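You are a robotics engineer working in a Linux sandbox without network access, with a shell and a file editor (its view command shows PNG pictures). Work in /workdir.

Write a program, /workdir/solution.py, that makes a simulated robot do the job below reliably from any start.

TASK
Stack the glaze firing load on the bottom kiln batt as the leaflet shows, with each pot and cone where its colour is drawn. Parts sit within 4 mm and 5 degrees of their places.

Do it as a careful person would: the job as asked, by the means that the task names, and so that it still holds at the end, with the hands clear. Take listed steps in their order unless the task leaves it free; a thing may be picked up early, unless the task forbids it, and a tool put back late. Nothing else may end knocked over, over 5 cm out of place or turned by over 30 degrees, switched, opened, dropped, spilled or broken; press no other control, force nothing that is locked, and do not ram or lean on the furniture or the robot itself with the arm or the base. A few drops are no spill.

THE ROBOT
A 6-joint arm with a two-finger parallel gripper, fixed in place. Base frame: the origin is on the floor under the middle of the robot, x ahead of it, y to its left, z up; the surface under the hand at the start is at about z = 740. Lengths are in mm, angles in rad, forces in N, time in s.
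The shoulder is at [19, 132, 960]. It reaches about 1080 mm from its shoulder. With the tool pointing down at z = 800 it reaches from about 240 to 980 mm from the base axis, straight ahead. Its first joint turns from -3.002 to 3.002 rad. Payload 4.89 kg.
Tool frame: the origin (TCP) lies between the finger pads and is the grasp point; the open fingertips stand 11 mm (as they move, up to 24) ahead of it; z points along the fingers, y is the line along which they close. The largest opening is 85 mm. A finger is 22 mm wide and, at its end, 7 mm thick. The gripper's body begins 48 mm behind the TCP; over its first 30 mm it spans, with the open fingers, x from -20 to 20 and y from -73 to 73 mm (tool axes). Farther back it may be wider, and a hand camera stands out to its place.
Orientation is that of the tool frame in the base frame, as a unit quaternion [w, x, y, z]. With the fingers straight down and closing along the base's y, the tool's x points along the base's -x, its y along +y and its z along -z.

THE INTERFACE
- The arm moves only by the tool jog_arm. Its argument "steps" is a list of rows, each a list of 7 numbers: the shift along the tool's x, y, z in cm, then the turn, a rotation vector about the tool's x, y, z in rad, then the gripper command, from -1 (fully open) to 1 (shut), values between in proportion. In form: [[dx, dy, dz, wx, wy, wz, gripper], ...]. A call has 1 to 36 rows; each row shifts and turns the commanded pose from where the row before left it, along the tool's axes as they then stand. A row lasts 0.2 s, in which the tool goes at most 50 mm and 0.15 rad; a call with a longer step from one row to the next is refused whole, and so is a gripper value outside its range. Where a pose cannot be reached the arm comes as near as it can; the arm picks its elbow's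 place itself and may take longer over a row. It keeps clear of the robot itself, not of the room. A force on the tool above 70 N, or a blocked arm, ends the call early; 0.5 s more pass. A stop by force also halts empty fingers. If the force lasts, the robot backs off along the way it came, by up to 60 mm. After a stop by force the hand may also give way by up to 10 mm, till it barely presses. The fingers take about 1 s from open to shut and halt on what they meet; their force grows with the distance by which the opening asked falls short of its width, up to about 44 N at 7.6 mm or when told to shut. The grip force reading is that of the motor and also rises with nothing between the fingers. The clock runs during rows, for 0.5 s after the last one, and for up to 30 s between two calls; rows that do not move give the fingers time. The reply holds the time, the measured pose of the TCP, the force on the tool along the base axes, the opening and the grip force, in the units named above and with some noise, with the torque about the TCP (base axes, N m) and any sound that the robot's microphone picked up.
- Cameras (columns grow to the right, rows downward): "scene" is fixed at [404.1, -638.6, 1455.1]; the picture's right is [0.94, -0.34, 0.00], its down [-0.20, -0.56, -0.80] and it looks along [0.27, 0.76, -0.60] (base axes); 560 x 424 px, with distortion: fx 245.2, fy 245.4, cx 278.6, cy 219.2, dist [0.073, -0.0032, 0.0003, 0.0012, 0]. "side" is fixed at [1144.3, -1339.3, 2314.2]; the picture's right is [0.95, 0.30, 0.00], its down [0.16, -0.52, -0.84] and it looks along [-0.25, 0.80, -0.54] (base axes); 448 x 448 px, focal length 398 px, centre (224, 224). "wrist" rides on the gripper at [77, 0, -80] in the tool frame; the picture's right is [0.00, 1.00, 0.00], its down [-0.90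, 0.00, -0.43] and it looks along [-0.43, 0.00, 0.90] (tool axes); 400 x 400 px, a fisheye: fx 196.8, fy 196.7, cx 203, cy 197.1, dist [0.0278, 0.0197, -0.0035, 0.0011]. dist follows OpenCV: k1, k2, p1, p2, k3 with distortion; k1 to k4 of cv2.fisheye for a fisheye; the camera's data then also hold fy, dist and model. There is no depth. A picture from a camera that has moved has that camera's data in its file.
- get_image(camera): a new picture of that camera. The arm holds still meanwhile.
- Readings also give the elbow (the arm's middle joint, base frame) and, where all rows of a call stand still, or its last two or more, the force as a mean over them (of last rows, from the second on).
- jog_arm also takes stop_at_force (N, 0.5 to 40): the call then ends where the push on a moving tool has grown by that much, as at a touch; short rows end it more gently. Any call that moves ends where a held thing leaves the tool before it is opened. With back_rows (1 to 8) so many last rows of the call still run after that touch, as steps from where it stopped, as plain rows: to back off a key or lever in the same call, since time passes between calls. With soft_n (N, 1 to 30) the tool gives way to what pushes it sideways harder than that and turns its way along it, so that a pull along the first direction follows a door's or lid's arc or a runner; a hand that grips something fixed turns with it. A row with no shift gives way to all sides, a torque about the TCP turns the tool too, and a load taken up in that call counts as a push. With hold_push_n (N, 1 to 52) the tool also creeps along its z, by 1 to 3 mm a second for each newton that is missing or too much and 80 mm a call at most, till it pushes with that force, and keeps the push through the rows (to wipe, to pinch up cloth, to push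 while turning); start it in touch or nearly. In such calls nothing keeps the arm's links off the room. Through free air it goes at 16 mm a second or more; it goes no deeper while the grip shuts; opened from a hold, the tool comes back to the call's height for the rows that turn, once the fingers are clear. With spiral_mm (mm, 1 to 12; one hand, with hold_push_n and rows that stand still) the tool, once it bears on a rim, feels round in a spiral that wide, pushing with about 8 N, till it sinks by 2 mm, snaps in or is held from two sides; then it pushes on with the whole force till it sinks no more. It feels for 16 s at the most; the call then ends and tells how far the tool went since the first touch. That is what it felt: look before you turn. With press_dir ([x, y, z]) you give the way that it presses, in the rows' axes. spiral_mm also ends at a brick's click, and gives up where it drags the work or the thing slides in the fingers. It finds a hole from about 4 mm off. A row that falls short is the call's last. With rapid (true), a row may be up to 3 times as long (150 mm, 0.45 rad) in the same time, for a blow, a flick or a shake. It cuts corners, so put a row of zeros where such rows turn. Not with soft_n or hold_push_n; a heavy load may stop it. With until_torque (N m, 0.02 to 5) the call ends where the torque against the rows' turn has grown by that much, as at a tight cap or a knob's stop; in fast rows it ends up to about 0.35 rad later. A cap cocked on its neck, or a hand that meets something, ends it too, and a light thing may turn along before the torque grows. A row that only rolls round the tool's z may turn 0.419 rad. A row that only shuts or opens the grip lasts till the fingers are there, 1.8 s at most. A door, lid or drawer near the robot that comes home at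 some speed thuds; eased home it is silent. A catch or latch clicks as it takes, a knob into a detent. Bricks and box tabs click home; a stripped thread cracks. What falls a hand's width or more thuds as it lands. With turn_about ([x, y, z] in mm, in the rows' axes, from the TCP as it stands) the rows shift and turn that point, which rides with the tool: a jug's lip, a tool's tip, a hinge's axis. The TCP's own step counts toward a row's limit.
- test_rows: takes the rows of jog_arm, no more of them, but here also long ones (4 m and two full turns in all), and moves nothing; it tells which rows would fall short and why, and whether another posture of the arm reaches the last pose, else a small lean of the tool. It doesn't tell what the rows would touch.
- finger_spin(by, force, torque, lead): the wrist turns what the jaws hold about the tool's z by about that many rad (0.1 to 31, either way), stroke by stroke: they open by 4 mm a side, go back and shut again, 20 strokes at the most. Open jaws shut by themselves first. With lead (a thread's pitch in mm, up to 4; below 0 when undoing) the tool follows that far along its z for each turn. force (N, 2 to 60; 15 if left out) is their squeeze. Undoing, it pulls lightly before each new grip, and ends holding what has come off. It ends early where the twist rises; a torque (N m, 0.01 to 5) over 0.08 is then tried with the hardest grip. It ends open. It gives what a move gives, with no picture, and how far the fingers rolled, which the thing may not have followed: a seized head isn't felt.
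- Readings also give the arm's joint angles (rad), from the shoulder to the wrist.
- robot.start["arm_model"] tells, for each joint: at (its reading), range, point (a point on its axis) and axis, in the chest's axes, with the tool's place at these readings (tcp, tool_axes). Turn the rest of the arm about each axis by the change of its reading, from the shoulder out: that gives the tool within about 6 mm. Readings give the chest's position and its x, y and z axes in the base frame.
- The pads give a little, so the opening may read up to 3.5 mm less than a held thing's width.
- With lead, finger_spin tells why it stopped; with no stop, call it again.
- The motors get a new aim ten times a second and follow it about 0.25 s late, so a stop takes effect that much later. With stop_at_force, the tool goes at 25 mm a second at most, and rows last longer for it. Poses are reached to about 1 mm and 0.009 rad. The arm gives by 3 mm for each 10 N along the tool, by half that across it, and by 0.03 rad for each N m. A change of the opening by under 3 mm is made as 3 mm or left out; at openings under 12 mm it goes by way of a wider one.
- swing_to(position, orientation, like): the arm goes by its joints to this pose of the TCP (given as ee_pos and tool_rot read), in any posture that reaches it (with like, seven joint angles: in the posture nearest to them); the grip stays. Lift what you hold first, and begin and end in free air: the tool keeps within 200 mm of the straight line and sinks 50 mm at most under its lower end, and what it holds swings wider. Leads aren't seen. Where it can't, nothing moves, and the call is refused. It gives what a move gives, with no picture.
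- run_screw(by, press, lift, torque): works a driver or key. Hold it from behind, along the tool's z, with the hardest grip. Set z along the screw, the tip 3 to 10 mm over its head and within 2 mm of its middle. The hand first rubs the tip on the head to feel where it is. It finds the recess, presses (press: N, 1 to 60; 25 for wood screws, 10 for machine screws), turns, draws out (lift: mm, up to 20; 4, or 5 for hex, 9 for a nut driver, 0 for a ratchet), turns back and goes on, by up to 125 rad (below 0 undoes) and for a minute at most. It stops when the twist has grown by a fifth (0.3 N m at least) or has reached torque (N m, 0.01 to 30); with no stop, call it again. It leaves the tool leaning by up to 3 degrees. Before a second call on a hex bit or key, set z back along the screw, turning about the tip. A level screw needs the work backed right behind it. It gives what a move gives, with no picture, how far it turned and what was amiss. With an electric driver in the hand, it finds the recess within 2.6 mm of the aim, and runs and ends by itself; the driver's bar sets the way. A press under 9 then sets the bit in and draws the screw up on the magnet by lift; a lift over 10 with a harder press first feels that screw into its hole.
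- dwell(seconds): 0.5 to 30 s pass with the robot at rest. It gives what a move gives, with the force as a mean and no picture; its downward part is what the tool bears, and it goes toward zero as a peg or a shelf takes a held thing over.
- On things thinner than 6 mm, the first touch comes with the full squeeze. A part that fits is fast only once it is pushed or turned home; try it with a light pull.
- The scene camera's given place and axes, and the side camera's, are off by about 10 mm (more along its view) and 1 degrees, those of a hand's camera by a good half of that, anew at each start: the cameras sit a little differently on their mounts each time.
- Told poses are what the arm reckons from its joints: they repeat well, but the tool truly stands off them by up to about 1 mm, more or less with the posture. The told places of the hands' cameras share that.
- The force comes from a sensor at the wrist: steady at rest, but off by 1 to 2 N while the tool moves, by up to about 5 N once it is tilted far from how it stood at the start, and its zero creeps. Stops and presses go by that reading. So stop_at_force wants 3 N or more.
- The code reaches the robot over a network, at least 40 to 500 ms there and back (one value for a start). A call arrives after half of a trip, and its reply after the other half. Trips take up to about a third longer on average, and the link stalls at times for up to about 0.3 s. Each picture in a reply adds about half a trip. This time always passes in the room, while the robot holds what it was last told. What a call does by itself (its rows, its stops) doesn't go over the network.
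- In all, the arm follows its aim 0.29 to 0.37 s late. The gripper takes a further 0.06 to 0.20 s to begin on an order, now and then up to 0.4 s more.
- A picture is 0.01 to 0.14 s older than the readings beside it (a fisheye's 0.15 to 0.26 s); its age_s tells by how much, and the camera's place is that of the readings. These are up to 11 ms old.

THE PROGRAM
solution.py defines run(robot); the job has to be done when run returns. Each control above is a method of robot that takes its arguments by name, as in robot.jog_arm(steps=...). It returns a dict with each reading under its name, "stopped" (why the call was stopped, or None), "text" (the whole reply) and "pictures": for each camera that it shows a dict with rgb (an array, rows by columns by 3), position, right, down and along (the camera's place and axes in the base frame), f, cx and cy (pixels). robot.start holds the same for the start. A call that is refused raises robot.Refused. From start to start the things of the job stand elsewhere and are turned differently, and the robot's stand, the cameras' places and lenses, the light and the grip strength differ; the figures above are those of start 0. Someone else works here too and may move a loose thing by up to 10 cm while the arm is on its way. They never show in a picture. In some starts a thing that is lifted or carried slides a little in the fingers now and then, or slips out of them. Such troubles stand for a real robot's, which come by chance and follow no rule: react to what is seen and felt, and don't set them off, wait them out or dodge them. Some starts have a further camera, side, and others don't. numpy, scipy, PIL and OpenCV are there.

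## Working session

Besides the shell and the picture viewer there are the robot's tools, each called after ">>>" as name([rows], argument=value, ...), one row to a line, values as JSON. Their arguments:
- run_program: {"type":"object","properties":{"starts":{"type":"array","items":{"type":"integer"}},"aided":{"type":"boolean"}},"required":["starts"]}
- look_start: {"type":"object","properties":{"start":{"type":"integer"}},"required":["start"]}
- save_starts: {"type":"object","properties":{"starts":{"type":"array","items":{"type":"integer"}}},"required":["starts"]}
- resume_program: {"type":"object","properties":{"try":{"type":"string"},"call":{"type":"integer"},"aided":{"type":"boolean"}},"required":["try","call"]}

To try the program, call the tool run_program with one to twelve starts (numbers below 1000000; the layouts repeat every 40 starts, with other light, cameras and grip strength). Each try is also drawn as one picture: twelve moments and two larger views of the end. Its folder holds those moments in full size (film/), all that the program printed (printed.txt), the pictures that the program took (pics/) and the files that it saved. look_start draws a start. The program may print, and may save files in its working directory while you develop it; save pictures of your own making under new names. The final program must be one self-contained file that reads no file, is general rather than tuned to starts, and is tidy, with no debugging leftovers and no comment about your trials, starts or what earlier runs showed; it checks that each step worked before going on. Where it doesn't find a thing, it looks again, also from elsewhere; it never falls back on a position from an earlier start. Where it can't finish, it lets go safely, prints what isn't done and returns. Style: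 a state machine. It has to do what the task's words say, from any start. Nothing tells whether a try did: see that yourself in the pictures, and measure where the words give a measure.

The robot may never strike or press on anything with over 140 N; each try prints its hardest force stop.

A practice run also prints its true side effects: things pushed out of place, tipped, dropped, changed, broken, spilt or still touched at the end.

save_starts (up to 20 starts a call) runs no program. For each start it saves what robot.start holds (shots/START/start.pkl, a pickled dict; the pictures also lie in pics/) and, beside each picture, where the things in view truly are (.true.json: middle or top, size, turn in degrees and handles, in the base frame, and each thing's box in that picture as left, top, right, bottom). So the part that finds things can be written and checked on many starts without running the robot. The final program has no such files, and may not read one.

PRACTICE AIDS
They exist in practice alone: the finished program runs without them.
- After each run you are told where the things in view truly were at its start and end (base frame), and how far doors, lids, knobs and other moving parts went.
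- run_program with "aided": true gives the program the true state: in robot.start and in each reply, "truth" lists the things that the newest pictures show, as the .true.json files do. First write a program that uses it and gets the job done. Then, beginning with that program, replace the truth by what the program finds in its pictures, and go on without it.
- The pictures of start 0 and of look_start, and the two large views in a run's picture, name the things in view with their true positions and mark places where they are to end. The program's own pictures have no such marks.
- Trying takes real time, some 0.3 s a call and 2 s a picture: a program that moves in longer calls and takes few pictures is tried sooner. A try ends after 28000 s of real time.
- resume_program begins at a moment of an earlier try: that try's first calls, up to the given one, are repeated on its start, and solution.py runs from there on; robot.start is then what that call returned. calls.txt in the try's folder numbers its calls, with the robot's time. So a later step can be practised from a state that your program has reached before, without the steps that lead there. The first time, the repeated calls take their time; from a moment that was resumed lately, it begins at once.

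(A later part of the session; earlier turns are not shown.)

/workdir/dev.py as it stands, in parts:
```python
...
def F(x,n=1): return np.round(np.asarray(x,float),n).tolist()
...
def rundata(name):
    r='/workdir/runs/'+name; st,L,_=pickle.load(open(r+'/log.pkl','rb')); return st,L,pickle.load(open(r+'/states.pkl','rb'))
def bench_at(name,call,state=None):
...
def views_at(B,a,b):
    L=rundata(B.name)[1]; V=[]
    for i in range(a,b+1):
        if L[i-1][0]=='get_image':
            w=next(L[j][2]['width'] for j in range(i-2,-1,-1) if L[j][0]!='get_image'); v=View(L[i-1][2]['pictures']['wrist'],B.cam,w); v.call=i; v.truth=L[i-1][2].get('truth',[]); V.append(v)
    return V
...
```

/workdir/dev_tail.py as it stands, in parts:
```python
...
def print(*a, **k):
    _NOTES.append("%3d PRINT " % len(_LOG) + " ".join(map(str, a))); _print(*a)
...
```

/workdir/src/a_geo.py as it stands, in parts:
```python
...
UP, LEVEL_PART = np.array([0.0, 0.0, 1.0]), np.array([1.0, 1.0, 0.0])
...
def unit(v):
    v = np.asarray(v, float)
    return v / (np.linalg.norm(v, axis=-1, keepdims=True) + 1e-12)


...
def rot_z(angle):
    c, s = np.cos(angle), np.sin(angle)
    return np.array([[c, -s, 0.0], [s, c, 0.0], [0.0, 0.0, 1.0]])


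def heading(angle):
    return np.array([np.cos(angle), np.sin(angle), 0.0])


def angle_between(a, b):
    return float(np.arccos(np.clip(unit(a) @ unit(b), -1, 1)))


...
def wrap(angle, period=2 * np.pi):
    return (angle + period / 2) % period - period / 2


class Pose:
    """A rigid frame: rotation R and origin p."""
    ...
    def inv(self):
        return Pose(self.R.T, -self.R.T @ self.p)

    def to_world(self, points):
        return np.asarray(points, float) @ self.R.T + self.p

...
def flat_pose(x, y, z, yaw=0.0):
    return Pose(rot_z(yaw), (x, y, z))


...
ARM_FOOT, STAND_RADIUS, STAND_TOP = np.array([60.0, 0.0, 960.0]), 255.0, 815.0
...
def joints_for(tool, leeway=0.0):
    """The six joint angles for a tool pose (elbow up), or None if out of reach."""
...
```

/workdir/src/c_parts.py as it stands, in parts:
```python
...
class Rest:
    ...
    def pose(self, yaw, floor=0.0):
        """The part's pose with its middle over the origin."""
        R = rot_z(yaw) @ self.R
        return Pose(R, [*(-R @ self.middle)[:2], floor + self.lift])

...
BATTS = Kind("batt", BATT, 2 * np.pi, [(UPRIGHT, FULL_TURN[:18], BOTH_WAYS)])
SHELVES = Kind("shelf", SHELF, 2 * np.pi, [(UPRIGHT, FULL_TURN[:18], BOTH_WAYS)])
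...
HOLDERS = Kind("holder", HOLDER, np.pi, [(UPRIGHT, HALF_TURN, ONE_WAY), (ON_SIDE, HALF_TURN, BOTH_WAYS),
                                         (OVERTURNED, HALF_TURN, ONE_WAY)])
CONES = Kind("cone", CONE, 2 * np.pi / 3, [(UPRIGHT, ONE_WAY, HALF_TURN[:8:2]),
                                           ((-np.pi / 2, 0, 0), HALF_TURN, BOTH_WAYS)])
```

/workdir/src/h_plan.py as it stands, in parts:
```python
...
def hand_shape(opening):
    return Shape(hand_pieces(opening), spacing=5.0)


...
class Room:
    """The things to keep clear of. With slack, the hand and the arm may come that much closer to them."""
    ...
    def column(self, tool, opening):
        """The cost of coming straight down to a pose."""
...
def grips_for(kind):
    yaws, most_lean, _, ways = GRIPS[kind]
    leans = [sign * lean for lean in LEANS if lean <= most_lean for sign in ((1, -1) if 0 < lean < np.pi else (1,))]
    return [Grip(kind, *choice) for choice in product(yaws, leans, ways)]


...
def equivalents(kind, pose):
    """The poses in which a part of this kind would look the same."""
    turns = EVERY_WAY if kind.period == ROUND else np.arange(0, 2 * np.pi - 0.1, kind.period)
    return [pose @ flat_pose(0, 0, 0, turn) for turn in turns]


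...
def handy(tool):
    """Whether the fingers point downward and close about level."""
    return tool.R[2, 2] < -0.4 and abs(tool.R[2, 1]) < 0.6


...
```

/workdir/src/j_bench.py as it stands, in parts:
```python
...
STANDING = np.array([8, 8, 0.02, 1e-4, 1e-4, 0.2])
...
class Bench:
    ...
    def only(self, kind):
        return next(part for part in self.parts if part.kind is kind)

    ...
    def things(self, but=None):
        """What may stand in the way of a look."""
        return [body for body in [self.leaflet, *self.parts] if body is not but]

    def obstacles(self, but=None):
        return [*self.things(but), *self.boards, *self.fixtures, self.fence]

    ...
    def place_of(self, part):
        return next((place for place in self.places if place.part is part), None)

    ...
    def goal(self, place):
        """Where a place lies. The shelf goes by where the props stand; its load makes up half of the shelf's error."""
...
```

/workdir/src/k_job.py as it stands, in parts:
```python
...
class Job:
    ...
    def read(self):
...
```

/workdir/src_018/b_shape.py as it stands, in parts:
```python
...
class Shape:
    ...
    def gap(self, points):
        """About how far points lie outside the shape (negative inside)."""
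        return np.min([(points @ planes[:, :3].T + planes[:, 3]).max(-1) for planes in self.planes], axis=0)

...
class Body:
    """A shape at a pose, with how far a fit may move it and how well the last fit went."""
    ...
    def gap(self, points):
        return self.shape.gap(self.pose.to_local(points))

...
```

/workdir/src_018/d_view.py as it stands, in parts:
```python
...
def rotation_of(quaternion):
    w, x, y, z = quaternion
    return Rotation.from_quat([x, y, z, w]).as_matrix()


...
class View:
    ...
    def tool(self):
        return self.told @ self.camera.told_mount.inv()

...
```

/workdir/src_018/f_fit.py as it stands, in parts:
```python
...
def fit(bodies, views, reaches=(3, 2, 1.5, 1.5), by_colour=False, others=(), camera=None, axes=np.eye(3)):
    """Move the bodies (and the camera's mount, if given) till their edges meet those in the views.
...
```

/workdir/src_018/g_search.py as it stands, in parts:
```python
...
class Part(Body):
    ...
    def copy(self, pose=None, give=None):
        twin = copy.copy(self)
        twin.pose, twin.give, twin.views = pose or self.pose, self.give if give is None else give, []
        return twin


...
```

```bash
cd /workdir && export OMP_NUM_THREADS=1 OPENBLAS_NUM_THREADS=1 && timeout 550 python t_end.py runs/014_* runs/015_* runs/016_* runs/018_start1018 2>&1 | cut -c1-150; sed -n 1,200p src/f_fit.py
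```

```text
runs/014_start102 15 worst (4.4, 'white') dz 0 turn (1, 'red') tilt 0
runs/014_start178 15 worst (1.6, 'yellow') dz 0 turn (1, 'white') tilt 0
runs/014_start59 15 worst (1.9, 'setter') dz 0 turn (1, 'white') tilt 0
runs/014_start63 15 worst (3.4, 'red') dz 0 turn (1, 'white') tilt 0
runs/014_start65 15 worst (2.8, 'red') dz 0 turn (0, 'yellow') tilt 0
runs/014_start70 15 worst (3.2, 'red') dz 0 turn (2, 'red') tilt 0
runs/014_start72 15 worst (304.0, 'red') dz 81 turn (52, 'white') tilt 32
runs/014_start73 15 worst (2.8, 'pink') dz 0 turn (1, 'red') tilt 0
runs/015_start10 15 worst (3.2, 'red') dz 0 turn (2, 'white') tilt 0
runs/015_start12 15 worst (2.1, 'green') dz 0 turn (2, 'red') tilt 0
runs/015_start14 15 worst (2.7, 'pink') dz 0 turn (0, 'yellow') tilt 0
runs/015_start152 15 worst (2.4, 'setter') dz 0 turn (1, 'shelf') tilt 0
runs/015_start16 15 worst (1.3, 'setter') dz 0 turn (2, 'white') tilt 0
runs/015_start17 15 worst (1.8, 'white') dz 0 turn (2, 'white') tilt 0
runs/015_start37 15 worst (2.0, 'pink') dz 0 turn (1, 'white') tilt 0
runs/015_start7 15 worst (3.9, 'red') dz 0 turn (0, 'yellow') tilt 0
runs/016_start20 15 worst (1.8, 'pink') dz 0 turn (1, 'white') tilt 0
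runs/016_start24 15 worst (1.9, 'red') dz 0 turn (1, 'white') tilt 0
runs/016_start28 15 worst (1.6, 'white') dz 0 turn (1, 'white') tilt 0
runs/016_start31 15 worst (3.1, 'red') dz 0 turn (1, 'white') tilt 0
runs/016_start34 15 worst (2.7, 'red') dz 0 turn (0, 'yellow') tilt 0
runs/016_start35 15 worst (2.1, 'red') dz 0 turn (2, 'white') tilt 0
runs/016_start39 15 worst (1.8, 'white') dz 0 turn (1, 'shelf') tilt 0
runs/016_start41 15 worst (3.0, 'red') dz 0 turn (1, 'white') tilt 0
runs/018_start1018 15 worst (3.1, 'white') dz 0 turn (1, 'white') tilt 0
from d_view import *
# ---------------------------------------------------------------- fitting shapes to pictures

FREE = np.array([30, 30, 30, 0.5, 0.5, 0.5])
LEVEL = np.array([30, 30, 0.02, 1e-4, 1e-4, 0.5])
MOUNT_GIVE = np.array([8, 8, 8, 0.02, 0.02, 0.02])
STEP = 0.5


def visible_contour(body, view, others=()):
    """The body's edge points in a view: local points, pixels, outward normals and kinds."""
    eye = view.place.p
    points, tangents, outward, kinds = body.shape.contour(body.pose.to_local(eye))
    if not len(points):
        return points, np.zeros((0, 2)), np.zeros((0, 2)), kinds
    world = body.pose.to_world(np.stack([points, points + 0.1 * tangents, points + 0.1 * outward]))
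    pixels, ahead, outside = view.pixels(world)
    normals = unit(ahead - pixels)[:, ::-1] * [1, -1]
    normals *= np.where(((outside - pixels) * normals).sum(1) < 0, -1, 1)[:, None]
    end_on = np.abs((unit(eye - world[0]) * (tangents @ body.pose.R.T)).sum(1)) > 0.97
    keep = view.shows(pixels) & ~end_on & (points[:, 2] > body.sunk)
    for other in others:
        if keep.any():
            keep[keep] = ~other.hides(world[0][keep], eye)
    return points[keep], pixels[keep], normals[keep], kinds[keep]


def in_the_way(others, body, eye):
    """Those of the other bodies that might hide some of this one."""
    line = np.linspace(body.centre, eye, 16)
    return [other for other in others if other is not body and other.gap(line).min() < body.shape.radius + 10
            and other.top > body.bottom + 1]


def search_lines(pixels, normals, reach):
    offsets = np.arange(-reach, reach + STEP / 2, STEP)
    return offsets, pixels[:, None] + offsets[:, None] * normals[:, None]


def strongest(response, offsets, reach):
    """For each line of responses, the offset and height of its best peak; near peaks are preferred."""
    left, here, right = response[:, :-2], response[:, 1:-1], response[:, 2:]
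    offsets = offsets[1:-1]
    peaks = here * ((here >= left) & (here > right)) * np.exp(-(offsets / reach) ** 2) * (np.abs(offsets) <= reach)
    rows, best = np.arange(len(here)), peaks.argmax(1)
    a, b, c = left[rows, best], here[rows, best], right[rows, best]
    shift = np.clip(0.5 * (a - c) / np.minimum(a - 2 * b + c, -1e-6), -1, 1)
    return offsets[best] + STEP * shift, np.where(peaks[rows, best] > 0, b, 0)


def edge_offsets(view, pixels, normals, kinds, reach):
    """How far along its normal each edge truly lies, and how clear it is (0 to 1)."""
    offsets, lines = search_lines(pixels, normals, reach + 2.0)
    colours = sample(view.smooth, lines, cv2.INTER_CUBIC)
    grey = colours.mean(2)
    step = np.linalg.norm(colours[:, 5:-1] - colours[:, 1:-5], axis=2)
    valley = np.maximum(np.minimum(grey[:, 6:], grey[:, :-6]) - grey[:, 3:-3], 0)
    valley = np.where(valley > 0, (grey[:, 6:] + grey[:, :-6]) / 2 - grey[:, 3:-3], 0)
    response = np.where((kinds == PRINT)[:, None], 5 * valley, step) * sample(view.clear, lines)[:, 3:-3]
    found, height = strongest(response, offsets[3:-3], reach)
    return found, height ** 2 / (height ** 2 + 22.0 ** 2)


def region_offsets(view, colour, pixels, normals, reach):
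    """The same for the border of a patch of the given colour."""
    offsets, lines = search_lines(pixels, normals, reach + 3.5)
    total = np.cumsum(view.likeness(colour, lines), axis=1)
    response = (2 * total[:, 6:-6] - total[:, :-12] - total[:, 12:]) / 6
    response *= sample(view.clear, lines)[:, 12:]
    found, height = strongest(np.maximum(response, 0), offsets[6:-6] + STEP / 2, reach)
    return found, np.clip(1.5 * height, 0, 1) ** 2


def fit(bodies, views, reaches=(3, 2, 1.5, 1.5), by_colour=False, others=(), camera=None, axes=np.eye(3)):
    """Move the bodies (and the camera's mount, if given) till their edges meet those in the views.

    Each body's give says how far it may shift along and turn about the axes.
    """
    starts = [(body.centre, body.pose.R) for body in bodies]
    blockers = [[in_the_way([*bodies, *others], body, view.place.p) for view in views] for body in bodies]
    size = 6 * len(bodies) + 6
    for reach in reaches:
        blocks = []
        for index, body in enumerate(bodies):
            for view, hiding in zip(views, blockers[index]):
                points, pixels, normals, kinds = visible_contour(body, view, hiding)
                if by_colour:
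                    points, pixels, normals = (a[kinds == OUTLINE] for a in (points, pixels, normals))
                if len(points) < 5:
                    continue
                if by_colour:
                    found, clarity = region_offsets(view, body.colour, pixels, normals, reach)
                else:
                    found, clarity = edge_offsets(view, pixels, normals, kinds, reach)
                place, world = view.place, body.pose.to_world(points)
                seen = place.to_local(world)
                moved = view.camera.project(seen + 0.01 * np.eye(3)[:, None])
                slope = ((moved - pixels) * normals).sum(2).T / 0.01
                own = slope @ place.R.T @ axes
                jacobian = np.zeros((len(points), size))
                jacobian[:, 6 * index:6 * index + 6] = np.hstack([own, np.cross((world - body.centre) @ axes, own)])
                jacobian[:, -6:] = -np.hstack([slope, np.cross(seen, slope)])
                blocks.append((jacobian, found, clarity, np.full(len(points), index)))
        if not blocks:
            for body in bodies:
                body.support, body.seen = 0.0, 0
            return
        jacobian, found, clarity, owner = (np.concatenate(column) for column in zip(*blocks))
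        give = np.concatenate([body.give for body in bodies] + [MOUNT_GIVE if camera else np.full(6, 1e-7)])
        drift = [np.concatenate([(body.centre - centre) @ axes, rotvec(body.pose.R @ R.T) @ axes])
                 for body, (centre, R) in zip(bodies, starts)]
        drift = np.concatenate(drift + [camera.error if camera else np.zeros(6)])
        scaled, change = jacobian * give, np.zeros(size)
        for width in (reach, reach / 2, reach / 4, reach / 4):
            weight = clarity / (1 + ((found - scaled @ change) / width) ** 2) / (0.3 + reach / 4) ** 2
            change = np.linalg.solve((scaled.T * weight) @ scaled + np.eye(size),
                                     (scaled.T * weight) @ found - drift / give)
        agree = clarity * np.exp(-((found - scaled @ change) / 0.8) ** 2)
        change *= give
        for index, body in enumerate(bodies):
            pivot = Pose(axes, body.centre)
            body.pose = pivot.nudged(change[6 * index:6 * index + 6]) @ pivot.inv() @ body.pose
            body.seen = int((owner == index).sum())
            body.support = float(agree[owner == index].sum() / max(body.seen, 1))
        if camera:
            camera.correct(camera.error + change[-6:])
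```

```bash
cd /workdir && export OMP_NUM_THREADS=1 OPENBLAS_NUM_THREADS=1 && cat > t_cones.py <<'E'
from dev import *
import re
rows=[];jolts=[]
for r in sys.argv[1:]:
    name=os.path.basename(r)
    try: st,L,S=rundata(name)
    except Exception: continue
    N=open(r+'/notes.txt').read().split('\n')
    if not any('stacked.' in l and 'load' in l for l in N): continue
    def T(call,w):
        for c in range(call,0,-1):
            if L[c-1][0]=='get_image':
                t=[t for t in L[c-1][2].get('truth',[]) if w in t['name']]
                if t: return t[0]
    for l in N:
        m=re.match(r' *(\d+) +\d+ review step 8: (\w+) cone .*<(\S+) (\S+) \S+ y(\S+) t\S+> (\S+) (\d+)',l)
        if m:
            c=int(m[1]); t=T(c,m[2]+' firing'); h=T(c,'holder'); b=T(c,'batt')
            if t and h and abs(t['centre'][2]-860)<3: rows.append((name,c,m[2],wrap(float(m[5]),120),wrap(t['yaw']-h['yaw'],60),wrap(t['yaw']-b['yaw'],120)))
    for col in ('red','white','grey'):
        ys=[(i+1,t['yaw']) for i,l in enumerate(L) if l[0]=='get_image' for t in l[2].get('truth',[]) if col+' firing' in t['name'] and abs(t['centre'][2]-860)<1.5]
        if ys and np.ptp([wrap(y-ys[0][1],360) for _,y in ys])>1.5: jolts.append((name,col,[(c,y) for k,(c,y) in enumerate(ys) if k==0 or y!=ys[k-1][1]]))
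    rundata.cache_clear()
e=np.array([r[3]-r[4] for r in rows]); print(len(e),'err mean',e.mean(),'sd',e.std(),np.sort(np.abs(e))[-8:])
for r in rows:
    if abs(r[3])>2.9 or abs(r[5])>2: print(r)
for j in jolts: print(j)
E
timeout 550 python t_cones.py runs/014_* runs/015_* runs/016_* runs/018_start1018 runs/019_*; grep -n "def hand_pieces" -B12 -A28 src/d_view.py
```

```text
64 err mean -0.33124999999999993 sd 1.8971092318314193 [2.7 2.8 3.2 3.3 3.6 5.  5.4 7.1]
('014_start102', 309, 'red', -3.3999999999999986, -1.0, -1.0)
('015_start152', 302, 'red', -5.0, 0.0, 1.0)
('015_start16', 322, 'red', -4.299999999999997, -1.0, -1.0)
('015_start16', 322, 'white', -3.299999999999997, -2.0, -2.0)
('015_start17', 332, 'white', -7.399999999999999, -2.0, -2.0)
('015_start7', 331, 'white', -3.6000000000000014, 0.0, 0.0)
('016_start34', 290, 'white', 7.099999999999994, 0.0, 0.0)
('016_start35', 470, 'red', -3.799999999999997, -1.0, 0.0)
('016_start35', 470, 'white', -4.200000000000003, -3.0, -2.0)
('019_start1043', 359, 'white', 1.1000000000000014, 3.0, 3.0)
('019_start1044', 316, 'red', -3.0, -1.0, -1.0)
('019_start1055', 331, 'white', -6.5, -7.0, -6.0)
('014_start59', 'white', [(288, 94.0), (324, 93.0), (329, 92.0)])
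('015_start16', 'red', [(284, 24.0), (316, 22.0)])
('015_start16', 'white', [(266, 21.0), (284, 23.0), (316, 21.0)])
('016_start35', 'red', [(425, 5.0), (464, 9.0)])
('016_start35', 'white', [(300, 126.0), (357, 124.0), (383, 123.0), (404, 122.0), (464, 127.0)])
('019_start1043', 'white', [(296, 94.0), (312, 96.0), (336, 95.0), (353, 96.0)])
('019_start1055', 'white', [(277, 98.0), (293, 101.0), (310, 92.0)])
42-    odds["white"] += odds.pop("clay")
43-    return {name: (255 * value / total + 0.5).astype(np.uint8) for name, value in odds.items()}
44-
45-
46-# ---------------------------------------------------------------- the hand and its camera
47-
48-
49-def fingertip(opening):
50-    """How far the fingertips stand ahead of the TCP."""
51-    return -33.0 + np.sqrt(57.5 ** 2 - (opening / 2 - 5.7) ** 2)
52-
53-
54:def hand_pieces(opening):
55-    """The gripper as convex pieces in the tool frame."""
56-    tip, face = fingertip(opening), opening / 2
57-    right = [box(-11, 11, face, face + 8, tip - 38, tip),
58-             np.vstack([box(-11, 11, face + 2, face + 8, tip - 57, tip - 16),
59-                        box(-14, 14, face + 8, face + 31, tip - 57, tip - 44)]),
60-             np.vstack([box(-20, 20, face + 1, face + 14, tip - 51, tip - 38), box(-20, 20, 6, 20, -84, -70)]),
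61-             np.vstack([box(-14, 14, face + 18, face + 31, tip - 57, tip - 45),
62-                        box(-14, 14, 30, 50 + 0.22 * opening, -95, -66)])]
63-    palm = np.vstack([box(-20, 20, -22, 22, -52, -50), turned((40, -68), (42, -95), count=12)])
64-    return right + [piece * [1, -1, 1] for piece in right] + [palm]
65-
66-
67-def rotation_of(quaternion):
68-    w, x, y, z = quaternion
69-    return Rotation.from_quat([x, y, z, w]).as_matrix()
70-
71-
72-def told_place(picture):
73-    axes = np.column_stack([picture["right"], picture["down"], picture["along"]])
74-    u, _, vt = np.linalg.svd(axes)
75-    return Pose(u @ vt, picture["position"])
76-
77-
78-class Camera:
79-    """The wrist camera: its fisheye lens, its told mount and how far that is off."""
80-
81-    def __init__(self, picture, tool):
82-        self.focal = np.array([picture["f"], picture["fy"]], float)
```

```bash
cd /workdir && export OMP_NUM_THREADS=1 OPENBLAS_NUM_THREADS=1 && cat > t.py <<'E'
from dev import *
for r in sys.argv[1:]:
    name=os.path.basename(r)
    try: st,L,S=rundata(name)
    except Exception: continue
    out=[]
    for c,n,D in S:
        if n!='RELEASE': continue
        B=bench_at(name,c,n); p=B.mine
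        if p.kind is not CONES or D['move']['place'] is None: continue
        o=L[c-1][2]; tool=Pose(rotation_of(o['tool_rot']),o['ee_pos']); h=B.only(HOLDERS)
        g=[]
        for op in (13.5,20,25.5):
            hand=Body(hand_shape(op),tool); sk=[q.pose.to_world(q.shape.skin) for q in B.parts if q is not p and q.kind is CONES and B.place_of(q)]
            g.append(min(hand.gap(np.vstack(sk)).min(),30) if sk else 30)
        y=h.pose.R.T@tool.R[:,1]
        if g[-1]<30: out.append('%s@%d dir%.0f lean%.0f %s'%(p.colour[0],c,abs(wrap(np.degrees(np.arctan2(y[1],y[0])),180)),np.degrees(angle_between(tool.R[:,2],-UP)),F(g)))
    print(name,*out,sep=' | '); rundata.cache_clear()
E
timeout 550 python t.py runs/014_start59 runs/015_* runs/016_* runs/019_*
```

```text
014_start59 | g@304 dir90 lean0 [9.6, 9.6, 10.8] | r@326 dir90 lean8 [6.6, 7.3, 9.8]
015_start10 | g@284 dir90 lean8 [13.7, 13.8, 14.0] | r@302 dir90 lean16 [4.8, 7.5, 8.9]
015_start12 | g@281 dir90 lean1 [11.1, 11.1, 11.1] | r@297 dir90 lean8 [8.4, 8.4, 8.4]
015_start14 | g@270 dir90 lean0 [9.2, 9.2, 10.5] | r@291 dir90 lean0 [11.7, 11.7, 11.7]
015_start152 | g@277 dir89 lean0 [10.9, 10.9, 11.1] | r@293 dir90 lean8 [8.5, 8.5, 9.4]
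015_start16 | r@281 dir30 lean14 [10.9, 10.2, 8.6] | g@296 dir90 lean0 [10.2, 10.2, 10.3]
015_start17 | r@287 dir90 lean16 [5.1, 5.4, 7.6] | g@308 dir89 lean8 [13.3, 13.3, 13.4]
015_start37 | g@268 dir90 lean8 [8.0, 8.0, 8.4] | r@286 dir90 lean8 [15.3, 15.4, 15.6]
015_start7 | g@304 dir90 lean0 [7.9, 8.1, 8.4] | r@322 dir90 lean0 [11.5, 11.7, 11.7]
016_start20 | g@282 dir90 lean0 [12.2, 12.4, 12.4] | r@300 dir90 lean0 [8.0, 8.0, 9.0]
016_start24 | g@277 dir89 lean1 [12.2, 12.2, 12.2] | r@293 dir90 lean1 [9.3, 9.3, 9.7]
016_start28 | g@264 dir90 lean0 [10.2, 10.4, 11.7] | r@285 dir90 lean0 [10.3, 10.3, 11.1]
016_start31 | g@285 dir88 lean1 [10.5, 10.5, 10.6] | r@302 dir90 lean1 [10.2, 10.2, 10.2]
016_start34 | r@262 dir90 lean8 [5.9, 7.3, 9.6] | g@281 dir88 lean3 [11.0, 11.0, 11.0]
016_start35 | r@422 dir90 lean8 [6.9, 7.7, 9.4] | g@446 dir89 lean1 [11.0, 11.0, 11.8]
016_start39 | g@270 dir89 lean0 [7.3, 8.2, 10.8] | r@288 dir90 lean8 [10.3, 10.3, 11.5]
016_start41 | g@260 dir90 lean0 [10.3, 10.3, 10.3] | r@276 dir90 lean8 [14.2, 14.4, 14.5]
019_start1040 | g@286 dir90 lean0 [10.6, 10.6, 11.1] | r@305 dir90 lean0 [9.7, 9.7, 10.3]
019_start1042 | r@285 dir90 lean24 [3.2, 4.2, 6.3] | g@301 dir90 lean16 [11.5, 11.5, 11.5]
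019_start1043 | g@309 dir30 lean7 [2.4, 2.1, 1.8] | r@333 dir89 lean8 [6.0, 6.6, 8.9]
019_start1044 | g@291 dir90 lean1 [10.0, 10.1, 11.8] | r@307 dir90 lean1 [7.7, 8.7, 11.2]
019_start1046 | g@262 dir90 lean0 [9.9, 9.9, 10.2] | r@278 dir90 lean8 [8.8, 8.8, 9.3]
019_start1055 | g@290 dir29 lean16 [4.7, 3.6, 3.2] | r@307 dir30 lean16 [2.7, 1.8, 0.9]
019_start1067 | g@273 dir89 lean1 [11.2, 11.3, 11.6] | r@292 dir90 lean0 [8.9, 8.9, 9.7]
019_start1069 | g@277 dir90 lean0 [10.0, 10.0, 10.0] | r@294 dir30 lean8 [4.4, 4.0, 3.5]
```

```bash
cd /workdir && export OMP_NUM_THREADS=1 OPENBLAS_NUM_THREADS=1 && cat > t.py <<'E'
from dev import *
for name,call in (('019_start1055',277),('019_start1055',293),('019_start1043',300),('019_start1069',280)):
    B=bench_at(name,call,'LOCATE'); p=B.mine; pl=B.places[B.D['move']['place']]; goal=B.goal(pl)
    here=Room(B.obstacles()); there=Room(B.obstacles(p)); res=[]
    sk=np.vstack([q.pose.to_world(q.shape.skin) for q in B.parts if q is not p and q.kind is CONES and B.place_of(q)])
    for g in grips_for(CONES):
        t=p.pose@g.approach
        if not handy(t) or joints_for(t) is None: continue
        c1=here.column(t,g.opening)
        if c1==np.inf: continue
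        for e in equivalents(CONES,goal):
            t2=e@g.hold.inv(); q=joints_for(t2)
            if q is None: continue
            c2=there.column(t2,25.5)
            y=goal.R.T@t2.R[:,1]
            if c2<np.inf: res.append((round(g.cost+c1+c2+.15*abs(q[5]),2),'g%.1f pick%.1f set%.1f'%(g.cost,c1,c2),'h',g.sort[0].height,'lean',round(np.degrees(g.sort[1])),'dir',round(abs(wrap(np.degrees(np.arctan2(y[1],y[0])),180))),'gap',F([Body(hand_shape(op),t2).gap(sk).min() for op in (14,21,26)]),'q2',F(q[2],2)))
    print(name,call,p.colour)
    for r in sorted(res)[:9]: print('  ',*r)
E
timeout 550 python t.py
```

```text
019_start1055 277 grey
   2.49 g0.2 pick0.6 set1.7 h 15.0 lean 16 dir 30 gap [5.4, 3.2, 3.5] q2 0.89
   2.51 g0.2 pick0.6 set1.7 h 15.0 lean 16 dir 30 gap [5.4, 3.2, 3.5] q2 0.89
   2.73 g0.3 pick0.6 set1.7 h 15.0 lean 24 dir 30 gap [7.3, 5.7, 3.5] q2 1.04
   2.86 g0.3 pick0.8 set1.7 h 15.0 lean 24 dir 30 gap [7.3, 5.7, 3.5] q2 1.04
   2.94 g0.2 pick0.6 set1.8 h 15.0 lean -16 dir 30 gap [5.4, 3.2, 3.5] q2 0.89
   2.97 g0.2 pick0.6 set1.8 h 15.0 lean -16 dir 30 gap [5.4, 3.2, 3.5] q2 0.89
   3.09 g0.3 pick0.6 set1.7 h 15.0 lean -24 dir 30 gap [7.3, 5.7, 3.5] q2 1.04
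   3.25 g0.3 pick0.8 set1.7 h 15.0 lean -24 dir 30 gap [7.3, 5.7, 3.5] q2 1.04
   3.33 g0.5 pick0.6 set1.8 h 15.0 lean -32 dir 30 gap [9.2, 6.0, 3.5] q2 1.16
019_start1055 293 red
   2.85 g0.2 pick0.6 set2.0 h 15.0 lean 16 dir 30 gap [4.2, 2.9, 2.2] q2 0.82
   3.02 g0.3 pick0.6 set2.0 h 15.0 lean 24 dir 30 gap [6.0, 4.5, 2.2] q2 0.97
   3.16 g0.2 pick0.7 set2.0 h 15.0 lean -16 dir 30 gap [4.2, 2.9, 2.2] q2 0.82
   3.26 g0.3 pick0.7 set1.9 h 15.0 lean -24 dir 30 gap [6.0, 4.5, 2.2] q2 0.97
   3.41 g0.5 pick0.7 set1.9 h 15.0 lean -32 dir 30 gap [7.9, 4.7, 2.3] q2 1.09
   3.47 g0.5 pick0.6 set2.2 h 15.0 lean 32 dir 90 gap [3.0, 5.9, 8.1] q2 0.46
   3.63 g0.5 pick0.7 set2.2 h 15.0 lean -32 dir 90 gap [3.0, 5.9, 8.1] q2 0.46
   3.64 g0.5 pick0.6 set2.4 h 15.0 lean 32 dir 30 gap [7.9, 4.7, 2.3] q2 1.09
   3.66 g0.7 pick0.8 set1.8 h 15.0 lean -40 dir 30 gap [8.2, 4.7, 2.4] q2 1.18
019_start1043 300 grey
   2.23 g0.1 pick0.6 set1.5 h 15.0 lean -8 dir 30 gap [4.4, 4.0, 3.5] q2 1.05
   2.24 g0.1 pick0.6 set1.5 h 15.0 lean -8 dir 30 gap [4.4, 4.0, 3.5] q2 1.05
   2.25 g0.0 pick0.6 set1.4 h 15.0 lean 0 dir 90 gap [11.6, 11.6, 11.6] q2 1.2
   2.25 g0.0 pick0.6 set1.4 h 15.0 lean 0 dir 90 gap [11.6, 11.6, 11.6] q2 1.2
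   2.26 g0.0 pick0.6 set1.4 h 15.0 lean 0 dir 90 gap [11.6, 11.6, 11.6] q2 1.2
   2.26 g0.0 pick0.6 set1.4 h 15.0 lean 0 dir 90 gap [11.6, 11.6, 11.6] q2 1.2
   2.27 g0.0 pick0.6 set1.4 h 15.0 lean 0 dir 90 gap [11.6, 11.6, 11.6] q2 1.2
   2.37 g1.0 pick0.6 set0.5 h 19.0 lean 0 dir 90 gap [12.0, 12.2, 12.2] q2 1.19
   2.37 g1.0 pick0.6 set0.5 h 19.0 lean 0 dir 90 gap [12.0, 12.2, 12.2] q2 1.19
019_start1069 280 red
   2.47 g0.1 pick0.7 set1.6 h 15.0 lean 8 dir 30 gap [4.4, 3.7, 3.0] q2 1.38
   2.49 g0.2 pick0.7 set1.6 h 15.0 lean 16 dir 90 gap [12.1, 12.1, 12.3] q2 1.54
   2.53 g0.2 pick0.7 set1.6 h 15.0 lean 16 dir 90 gap [12.1, 12.1, 12.3] q2 1.54
   2.57 g0.2 pick0.6 set1.7 h 15.0 lean 16 dir 30 gap [7.2, 5.8, 4.2] q2 1.48
   2.6 g0.2 pick0.6 set1.6 h 15.0 lean 16 dir 30 gap [5.2, 3.0, 3.3] q2 1.32
   2.62 g1.2 pick0.7 set0.7 h 19.0 lean 16 dir 90 gap [10.9, 10.9, 10.9] q2 1.53
   2.66 g1.2 pick0.7 set0.7 h 19.0 lean 16 dir 90 gap [10.9, 10.9, 10.9] q2 1.53
   2.69 g0.3 pick0.6 set1.7 h 15.0 lean 24 dir 90 gap [10.7, 10.7, 10.7] q2 1.64
   2.7 g0.3 pick0.6 set1.7 h 15.0 lean 24 dir 30 gap [9.3, 6.7, 4.2] q2 1.56
```

```bash
cd /workdir && export OMP_NUM_THREADS=1 OPENBLAS_NUM_THREADS=1 && cat > t_comp.py <<'E'
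from dev import *
import re
A={}
for r in sys.argv[1:]:
    name=os.path.basename(r)
    try: st,L,S=rundata(name)
    except Exception: continue
    N=open(r+'/notes.txt').read()
    if 'load is stacked' not in N: continue
    T={}
    for n,k,o in [l for l in L if l[0]=='get_image'][-3:]:
        for t in o.get('truth',[]): T[t['name']]=t
    g=lambda w:next((t for n,t in T.items() if w in n),None)
    b=g('batt'); c,n,D=S[-1]; B=bench_at(name,c,n); yaw=B.only(BATTS).pose.yaw
    if abs(wrap(np.degrees(yaw)-b['yaw'],360))>.7: print('yaw?',np.degrees(yaw),b['yaw'])
    bp=flat_pose(*b['centre'][:2],0,yaw); out=[]; rad=rot_z(-np.arctan2(*(bp.p-ARM_FOOT)[1::-1]))
    for w,spot in (('shelf',(0,0)),('pink',(-66,36)),('green',(66,36)),('holder',(0,-48)),('red f',(-36,-48)),('white f',(0,-48))):
        t=g(w)
        if not t: continue
        p=np.array([*t['centre'][:2],0.0])
        if ' f' in w: p+=2.27*heading(np.radians(t['yaw']+90))
        e=(rad@(p-bp.to_world((*spot,0))))[:2]; A.setdefault(w,[]).append(e); out.append('%s %s'%(w[:3],F(e)))
    print(name[4:],*out); rundata.cache_clear()
for w,e in A.items(): e=np.array(e); print(w,'mean',F(e.mean(0),2),'sd',F(e.std(0),2),'max',F(np.hypot(*e.T).max()))
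E
timeout 550 python t_comp.py runs/014_* runs/015_* runs/016_* runs/018_start1018 runs/019_*; cat rp.py | head -40
```

```text
start102 she [1.0, -1.0] pin [1.9, -1.0] gre [1.3, 0.6] hol [2.8, -1.8] red [3.1, -1.6] whi [3.9, -1.8]
start178 she [0.0, 0.0] pin [0.5, -0.6] gre [-0.3, 0.5] hol [0.5, -0.7] red [-0.7, -0.7] whi [-0.2, -0.9]
start59 she [-1.1, -0.9] pin [-0.3, -0.3] gre [0.1, -0.2] hol [-1.0, -0.2] red [-0.6, 0.7] whi [-1.3, -0.2]
start63 she [0.0, 0.0] pin [-0.5, 0.8] gre [0.9, -0.4] hol [-0.7, 1.5] red [-2.2, 2.6] whi [-1.2, 1.2]
start65 she [0.7, -1.2] pin [1.2, -0.5] gre [1.6, -1.0] hol [1.2, -1.8] red [2.8, -0.4] whi [2.1, -1.3]
start70 she [0.1, 1.0] pin [0.4, 1.5] gre [0.2, 0.7] hol [0.8, 1.1] red [1.5, 3.0] whi [0.6, 2.9]
start73 she [1.0, -0.1] pin [2.5, 0.8] gre [2.7, 0.1] hol [2.2, 0.0] red [1.9, 0.7] whi [2.5, 0.1]
start10 she [-1.0, 0.2] pin [-1.3, 0.9] gre [-0.1, 0.6] hol [-1.9, 0.3] red [-3.0, 1.1] whi [-1.8, 0.1]
start12 she [-0.1, -1.0] pin [0.9, -0.7] gre [2.0, -0.6] hol [0.5, -0.9] red [1.0, 0.1] whi [1.4, -1.0]
start14 she [-0.9, 1.1] pin [-0.6, 2.1] gre [0.3, 1.8] hol [-1.2, 0.9] red [-1.0, 1.4] whi [-1.3, 1.5]
start152 she [0.8, -1.2] pin [0.7, -0.5] gre [0.2, -1.8] hol [-0.9, -1.5] red [-0.9, -1.6] whi [-0.4, -1.8]
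start16 she [0.0, 0.0] pin [0.3, -0.2] gre [-0.8, -0.1] hol [0.6, -0.8] red [0.4, -0.4] whi [0.9, 0.3]
start17 she [-1.2, -0.8] pin [-1.0, -1.4] gre [-1.1, -0.6] hol [-0.8, -1.3] red [-0.6, -1.4] whi [-0.8, -1.4]
start37 she [-1.0, 0.1] pin [-0.5, 1.8] gre [-1.8, -0.5] hol [0.1, 1.0] red [-0.9, 1.3] whi [0.2, 1.8]
start7 she [2.0, 1.0] pin [2.1, 0.6] gre [2.8, -0.3] hol [2.8, 1.8] red [3.5, 1.3] whi [2.7, 1.8]
start20 she [0.0, 0.0] pin [0.3, 1.7] gre [0.7, 1.2] hol [-0.7, -0.2] red [-1.2, -0.8] whi [-1.3, -0.1]
start24 she [-0.0, 1.0] pin [-0.4, 1.6] gre [0.7, 0.6] hol [-0.9, 0.8] red [-2.0, 0.6] whi [-1.1, 0.3]
start28 she [1.0, -0.1] pin [0.7, 0.1] gre [0.3, -0.8] hol [-1.0, -0.2] red [-1.0, 0.9] whi [-1.2, 0.9]
start31 she [1.0, -1.0] pin [1.2, -1.7] gre [1.4, -1.6] hol [1.4, -2.2] red [1.8, -2.9] whi [1.9, -2.0]
start34 she [-0.2, -1.0] pin [-0.0, -0.7] gre [1.0, -0.3] hol [0.1, -2.2] red [-0.9, -2.7] whi [-0.8, -2.7]
start35 she [1.0, -0.1] pin [1.3, 0.7] gre [1.7, 0.4] hol [0.9, 0.5] red [0.9, 1.6] whi [1.0, 0.1]
start39 she [0.1, 1.0] pin [0.3, 1.2] gre [0.1, 0.2] hol [0.0, 1.4] red [-0.5, 1.5] whi [0.3, 1.7]
start41 she [-1.0, 0.2] pin [-1.3, 0.1] gre [-1.5, 0.0] hol [-1.3, 1.0] red [-2.4, 1.1] whi [-1.2, 0.7]
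start1018 she [0.8, 0.6] pin [0.8, 0.9] gre [1.2, 0.2] hol [1.2, -0.1] red [1.1, -0.2] whi [2.8, 0.1]
start1040 she [1.9, -1.1] pin [3.3, -0.4] gre [1.3, -1.8] hol [2.2, -0.1] red [2.5, 0.9] whi [1.9, -0.3]
start1042 she [-0.7, 1.2] pin [-0.0, 0.3] gre [-0.4, 1.6] hol [-0.2, 0.6] red [-0.6, -0.5] whi [-0.6, 1.4]
start1043 she [1.0, -0.2] pin [1.4, -0.4] gre [0.5, -0.0] hol [1.0, -0.7] red [1.4, 1.2] whi [0.7, -0.9]
start1044 she [1.1, 0.9] pin [0.2, 0.9] gre [0.9, 0.9] hol [1.0, 0.0] red [1.2, 1.0] whi [1.7, -0.1]
start1046 she [0.9, -1.1] pin [0.7, -1.3] gre [0.8, -1.5] hol [0.0, -1.0] red [-0.9, -0.9] whi [0.3, -1.5]
start1055 she [1.0, 1.0] pin [0.3, 1.4] gre [1.1, 1.7] hol [1.5, 1.1] red [1.2, 1.5] whi [0.3, 2.1]
start1067 she [-1.0, -1.0] pin [-0.8, -2.3] gre [-0.2, -1.2] hol [-1.0, -1.4] red [0.3, -0.4] whi [-1.2, -1.3]
start1069 she [-1.2, -0.8] pin [-1.7, -0.1] gre [-1.0, -0.9] hol [-1.4, -0.0] red [-2.8, 0.2] whi [-2.5, 0.3]
shelf mean [0.19, -0.1] sd [0.91, 0.81] max 2.2
pink mean [0.4, 0.17] sd [1.11, 1.08] max 3.4
green mean [0.52, -0.08] sd [1.08, 0.96] max 2.8
holder mean [0.24, -0.16] sd [1.25, 1.1] max 3.4
red f mean [0.08, 0.25] sd [1.7, 1.36] max 3.7
white f mean [0.26, 0.0] sd [1.55, 1.35] max 4.3
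"""Replay a recorded try with the solution.py that made it (or the current one), stopping at a call."""
import sys,pickle,glob,os,types,importlib.util
os.environ['LOUD']=os.environ.get('LOUD','')
import numpy as np,cv2
np.set_printoptions(suppress=True,linewidth=200)
class Stop(Exception): pass
class Fake:
    class Refused(Exception): pass
    def __init__(s,start,log,upto): s.start,s.log,s.i,s.upto=start,log,0,upto
    def __getattr__(s,n):
        def f(**k):
            if s.i>=min(s.upto,len(s.log)): raise Stop
            m,kk,o=s.log[s.i]; s.i+=1
            if m!=n: print('diverged at',s.i); raise Stop
            return o
        return f
def module(path):
    spec=importlib.util.spec_from_file_location('sol',path); m=importlib.util.module_from_spec(spec); spec.loader.exec_module(m); return m
def replay(name,upto=10**9,own=True):
    r=glob.glob('/workdir/runs/'+name)[0]; st,L,_=pickle.load(open(r+'/log.pkl','rb'))
    m=module(r+'/solution.py' if own else '/workdir/solution.py')
    job=m.JOB=m.Job(m._Rec(Fake(st,L,upto)))
    try: job.run()
    except Stop: pass
    return m,job,L
```

```bash
cd /workdir && export OMP_NUM_THREADS=1 OPENBLAS_NUM_THREADS=1 && cat > t.py <<'E'
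from dev import *
R=[]
for r in sys.argv[1:]:
    name=os.path.basename(r)
    try: st,L,S=rundata(name)
    except Exception: continue
    N=open(r+'/notes.txt').read()
    if 'load is stacked' not in N: continue
    T={}
    for n,k,o in [l for l in L if l[0]=='get_image'][-3:]:
        for t in o.get('truth',[]): T[t['name']]=t
    g=lambda w:next((t for n,t in T.items() if w in n),None)
    true=np.subtract(g('shelf')['centre'],g('batt')['centre'])[:2]
    for c,n,D in S:
        if n=='CHOOSE' and any(k=='shelf' and i is not None for k,col,p,held,i,*_ in D['parts']): break
    B=bench_at(name,c,n); est=(B.only(SHELVES).pose.p-B.only(BATTS).pose.p)[:2]
    def joint(V):
        b,s=B.only(BATTS).copy(give=STANDING),B.only(SHELVES).copy(give=STANDING)
        fit([b,s],V,(3,2,1.5,1.5),others=[p for p in B2.things() if p.kind not in (BATTS,SHELVES)] if 0 else [p for p in B2.parts if p.kind not in (BATTS,SHELVES)]+[B.leaflet]); return (s.pose.p-b.pose.p)[:2],b.seen
    B2=B; one,n1=joint(views_at(B,c,c))
    c2,n2,D2=S[-1]; B2=bench_at(name,c2,n2); three,n3=joint(views_at(B,c2-5,c2))
    R.append((true,est,one,three)); print(name[4:],'true',F(true),'est',F(est),'one',F(one),n1,'three',F(three),n3,flush=True); rundata.cache_clear()
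R=np.array(R)
print('true sd',R[:,0].std(),*[(k,round((R[:,i]-R[:,0]).std(),2),round(np.corrcoef(R[:,i].ravel(),R[:,0].ravel())[0,1],2)) for i,k in ((1,'est'),(2,'one'),(3,'three'))])
E
timeout 570 python t.py runs/014_* runs/015_* runs/016_* runs/019_*
```

```text
start102 true [1.0, -1.0] est [1.1, -0.5] one [1.1, -0.7] 96 three [1.1, -0.4] 125
start178 true [0.0, 0.0] est [-0.4, 0.1] one [-0.6, -0.0] 46 three [-0.8, -0.3] 220
start59 true [-1.0, -1.0] est [-0.7, -0.6] one [-0.8, -0.4] 46 three [-1.2, -0.1] 124
start63 true [0.0, 0.0] est [-0.1, 0.0] one [-0.5, 0.2] 46 three [-0.3, 0.1] 174
start65 true [1.0, -1.0] est [1.2, -0.7] one [1.2, -0.5] 47 three [1.2, -0.4] 125
start70 true [0.0, 1.0] est [0.8, 0.9] one [0.9, 0.9] 96 three [1.0, 0.9] 80
start73 true [1.0, 0.0] est [1.7, 0.9] one [1.6, 0.9] 46 three [1.6, 0.7] 231
start10 true [-1.0, 0.0] est [-0.5, 0.4] one [-0.6, 0.5] 46 three [-0.8, 0.4] 78
start12 true [0.0, -1.0] est [0.6, -0.8] one [0.5, -0.7] 46 three [0.3, -0.6] 221
start14 true [-1.0, 1.0] est [-0.1, 1.3] one [-0.0, 1.7] 46 three [-0.3, 1.1] 125
start152 true [1.0, -1.0] est [0.2, -1.1] one [-0.1, -1.0] 48 three [0.5, -0.8] 274
start16 true [0.0, 0.0] est [0.2, -1.2] one [0.2, -1.2] 46 three [0.1, -0.8] 80
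start17 true [-1.0, -1.0] est [-0.9, -0.8] one [-1.0, -1.0] 96 three [-1.2, -0.5] 76
start37 true [-1.0, 0.0] est [-1.0, -1.0] one [-1.0, -1.0] 44 three [-1.1, 0.4] 293
start7 true [2.0, 1.0] est [1.1, 0.6] one [1.2, 0.6] 46 three [1.0, 0.9] 217
start20 true [0.0, 0.0] est [-0.1, 0.0] one [-0.2, 0.0] 46 three [-0.2, 0.1] 222
start24 true [0.0, 1.0] est [0.1, 0.2] one [0.3, 0.2] 46 three [0.1, 0.7] 196
start28 true [1.0, 0.0] est [1.2, 0.4] one [1.2, 0.5] 46 three [1.5, 0.4] 122
start31 true [1.0, -1.0] est [1.3, -0.7] one [1.4, -0.7] 46 three [1.2, -0.5] 222
start34 true [0.0, -1.0] est [-0.2, -0.8] one [-0.1, -0.9] 46 three [-0.9, -0.5] 76
start35 true [1.0, 0.0] est [0.6, 0.8] one [0.5, 0.9] 46 three [0.8, 0.9] 234
start39 true [0.0, 1.0] est [0.3, 0.8] one [0.3, 0.9] 46 three [0.1, 1.1] 216
start41 true [-1.0, 0.0] est [-1.0, -0.0] one [-0.9, -0.0] 96 three [-1.1, 0.1] 214
start1040 true [2.0, -1.0] est [1.7, -0.8] one [1.7, -0.7] 46 three [1.1, -0.5] 80
start1042 true [-1.0, 1.0] est [-0.6, 0.6] one [-0.6, 0.6] 96 three [-1.0, 0.8] 122
start1043 true [1.0, 0.0] est [0.2, -0.6] one [0.1, -0.6] 46 three [-0.2, -0.8] 125
start1044 true [1.0, 1.0] est [2.0, -0.3] one [2.0, 0.1] 95 three [1.4, 1.0] 117
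start1046 true [1.0, -1.0] est [0.9, -0.9] one [1.0, -0.9] 96 three [0.8, -1.0] 218
start1055 true [1.0, 1.0] est [1.5, 0.7] one [1.4, 0.7] 48 three [1.3, 0.7] 304
start1067 true [-1.0, -1.0] est [-0.4, -0.8] one [-0.4, -0.8] 96 three [-0.9, -0.3] 123
start1069 true [-1.0, -1.0] est [-0.6, -1.1] one [-0.5, -1.2] 96 three [-0.9, -0.6] 233
true sd 0.8792911722863876 ('est', np.float64(0.5), np.float64(0.83)) ('one', np.float64(0.52), np.float64(0.82)) ('three', np.float64(0.47), np.float64(0.85))
```

```bash
cd /workdir && export OMP_NUM_THREADS=1 OPENBLAS_NUM_THREADS=1 && cat > t.py <<'E'
from dev import *
import re
ALL={}
for r in sys.argv[1:]:
    name=os.path.basename(r)
    try: st,L,S=rundata(name)
    except Exception: continue
    N=open(r+'/notes.txt').read()
    if 'load is stacked' not in N: continue
    C={int(m[0]):np.array([float(m[1]),float(m[2]),0]) for m in re.findall(r'(\d+) +\d+ check <(\S+) (\S+) ',N)}
    rows=[]
    for k,(c,n,D) in enumerate(S):
        if n!='RELEASE' or D['move']['place'] is None or S[k-1][1]!='PLACE': continue
        cc=min(x for x in C if x>c); goal=Pose(*D['move']['goal']); o=L[c-1][2]; tool=Pose(rotation_of(o['tool_rot']),o['ee_pos'])
        kind=[p[0] for p in D['parts'] if p[5]][0]; e=goal.R@C[cc]; believed=(tool@Pose(*D['move']['hold'])).p-goal.p
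        Ty=unit(tool.R[:,1]*LEVEL_PART); Tx=np.cross(Ty,UP)
        rows.append((kind,D['move']['place'],e[:2],np.array([e@Tx,e@Ty]),believed[:2],np.array([believed@Tx,believed@Ty])))
    ALL[name]=rows; rundata.cache_clear()
pickle.dump(ALL,open('v/checks.pkl','wb'))
for label,sel in (('setter',range(3)),('pot3',range(3,6)),('prop',range(6,9)),('shelf',[9]),('pot6',[10,11]),('holder',[12]),('cone',[13,14,15])):
    X=np.array([[*r[2],*r[3],*r[4],*r[5]] for rows in ALL.values() for r in rows if r[1] in sel and np.abs(r[2]).max()<5])
    print(label,len(X),'base mean',F(X[:,:2].mean(0),2),'sd',F(X[:,:2].std(0),2),'tool mean',F(X[:,2:4].mean(0),2),'sd',F(X[:,2:4].std(0),2),'believed',F(X[:,4:6].mean(0),2),F(X[:,4:6].std(0),2),'corr',F(np.corrcoef(X[:,:2].ravel(),X[:,4:6].ravel())[0,1],2))
for i,lab in ((2,'base'),(3,'tool')):
    for a,b,t in ((range(3),[10,11],'set->pot6'),(range(3),[12],'set->holder'),([10,11],[12],'pot6->holder'),(range(6),[9],'low->shelf'),([9],[10,11,12],'shelf->load'),([10],[11],'pot->pot')):
        P=np.array([(np.mean([r[i] for r in rows if r[1] in a],0),np.mean([r[i] for r in rows if r[1] in b],0)) for rows in ALL.values() if any(r[1] in a for r in rows) and any(r[1] in b for r in rows)])
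        print(lab,t,[round(np.corrcoef(P[:,0,k],P[:,1,k])[0,1],2) for k in (0,1)])
E
timeout 570 python t.py runs/014_* runs/015_* runs/016_* runs/019_*
```

```text
setter 92 base mean [-0.13, -0.1] sd [0.82, 0.96] tool mean [-0.1, -0.13] sd [0.78, 0.99] believed [0.22, -0.12] [0.37, 0.36] corr 0.36
pot3 93 base mean [0.27, -0.07] sd [0.6, 0.7] tool mean [0.2, -0.05] sd [0.63, 0.69] believed [0.26, -0.17] [0.39, 0.39] corr 0.52
prop 93 base mean [0.06, -0.01] sd [0.38, 0.38] tool mean [0.05, 0.0] sd [0.37, 0.39] believed [0.12, -0.06] [0.36, 0.42] corr -0.03
shelf 31 base mean [0.29, -0.13] sd [0.58, 0.51] tool mean [0.39, -0.05] sd [0.56, 0.48] believed [0.16, 0.08] [0.3, 0.34] corr 0.18
pot6 62 base mean [0.26, 0.01] sd [0.64, 0.66] tool mean [0.24, 0.05] sd [0.62, 0.68] believed [0.19, -0.09] [0.45, 0.41] corr 0.57
holder 31 base mean [0.19, 0.03] sd [0.72, 0.78] tool mean [0.36, 0.24] sd [0.66, 0.74] believed [0.13, 0.01] [0.32, 0.36] corr 0.45
cone 93 base mean [0.63, -0.27] sd [0.86, 0.86] tool mean [1.19, 0.04] sd [0.62, 0.39] believed [0.05, -0.01] [0.46, 0.38] corr 0.22
base set->pot6 [np.float64(0.35), np.float64(0.55)]
base set->holder [np.float64(0.37), np.float64(0.39)]
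base pot6->holder [np.float64(0.61), np.float64(0.56)]
base low->shelf [np.float64(0.7), np.float64(0.5)]
base shelf->load [np.float64(0.65), np.float64(0.49)]
base pot->pot [np.float64(0.48), np.float64(0.43)]
tool set->pot6 [np.float64(0.05), np.float64(0.24)]
tool set->holder [np.float64(0.04), np.float64(-0.02)]
tool pot6->holder [np.float64(0.38), np.float64(0.36)]
tool low->shelf [np.float64(0.24), np.float64(0.37)]
tool shelf->load [np.float64(0.14), np.float64(0.04)]
tool pot->pot [np.float64(0.13), np.float64(0.41)]
```

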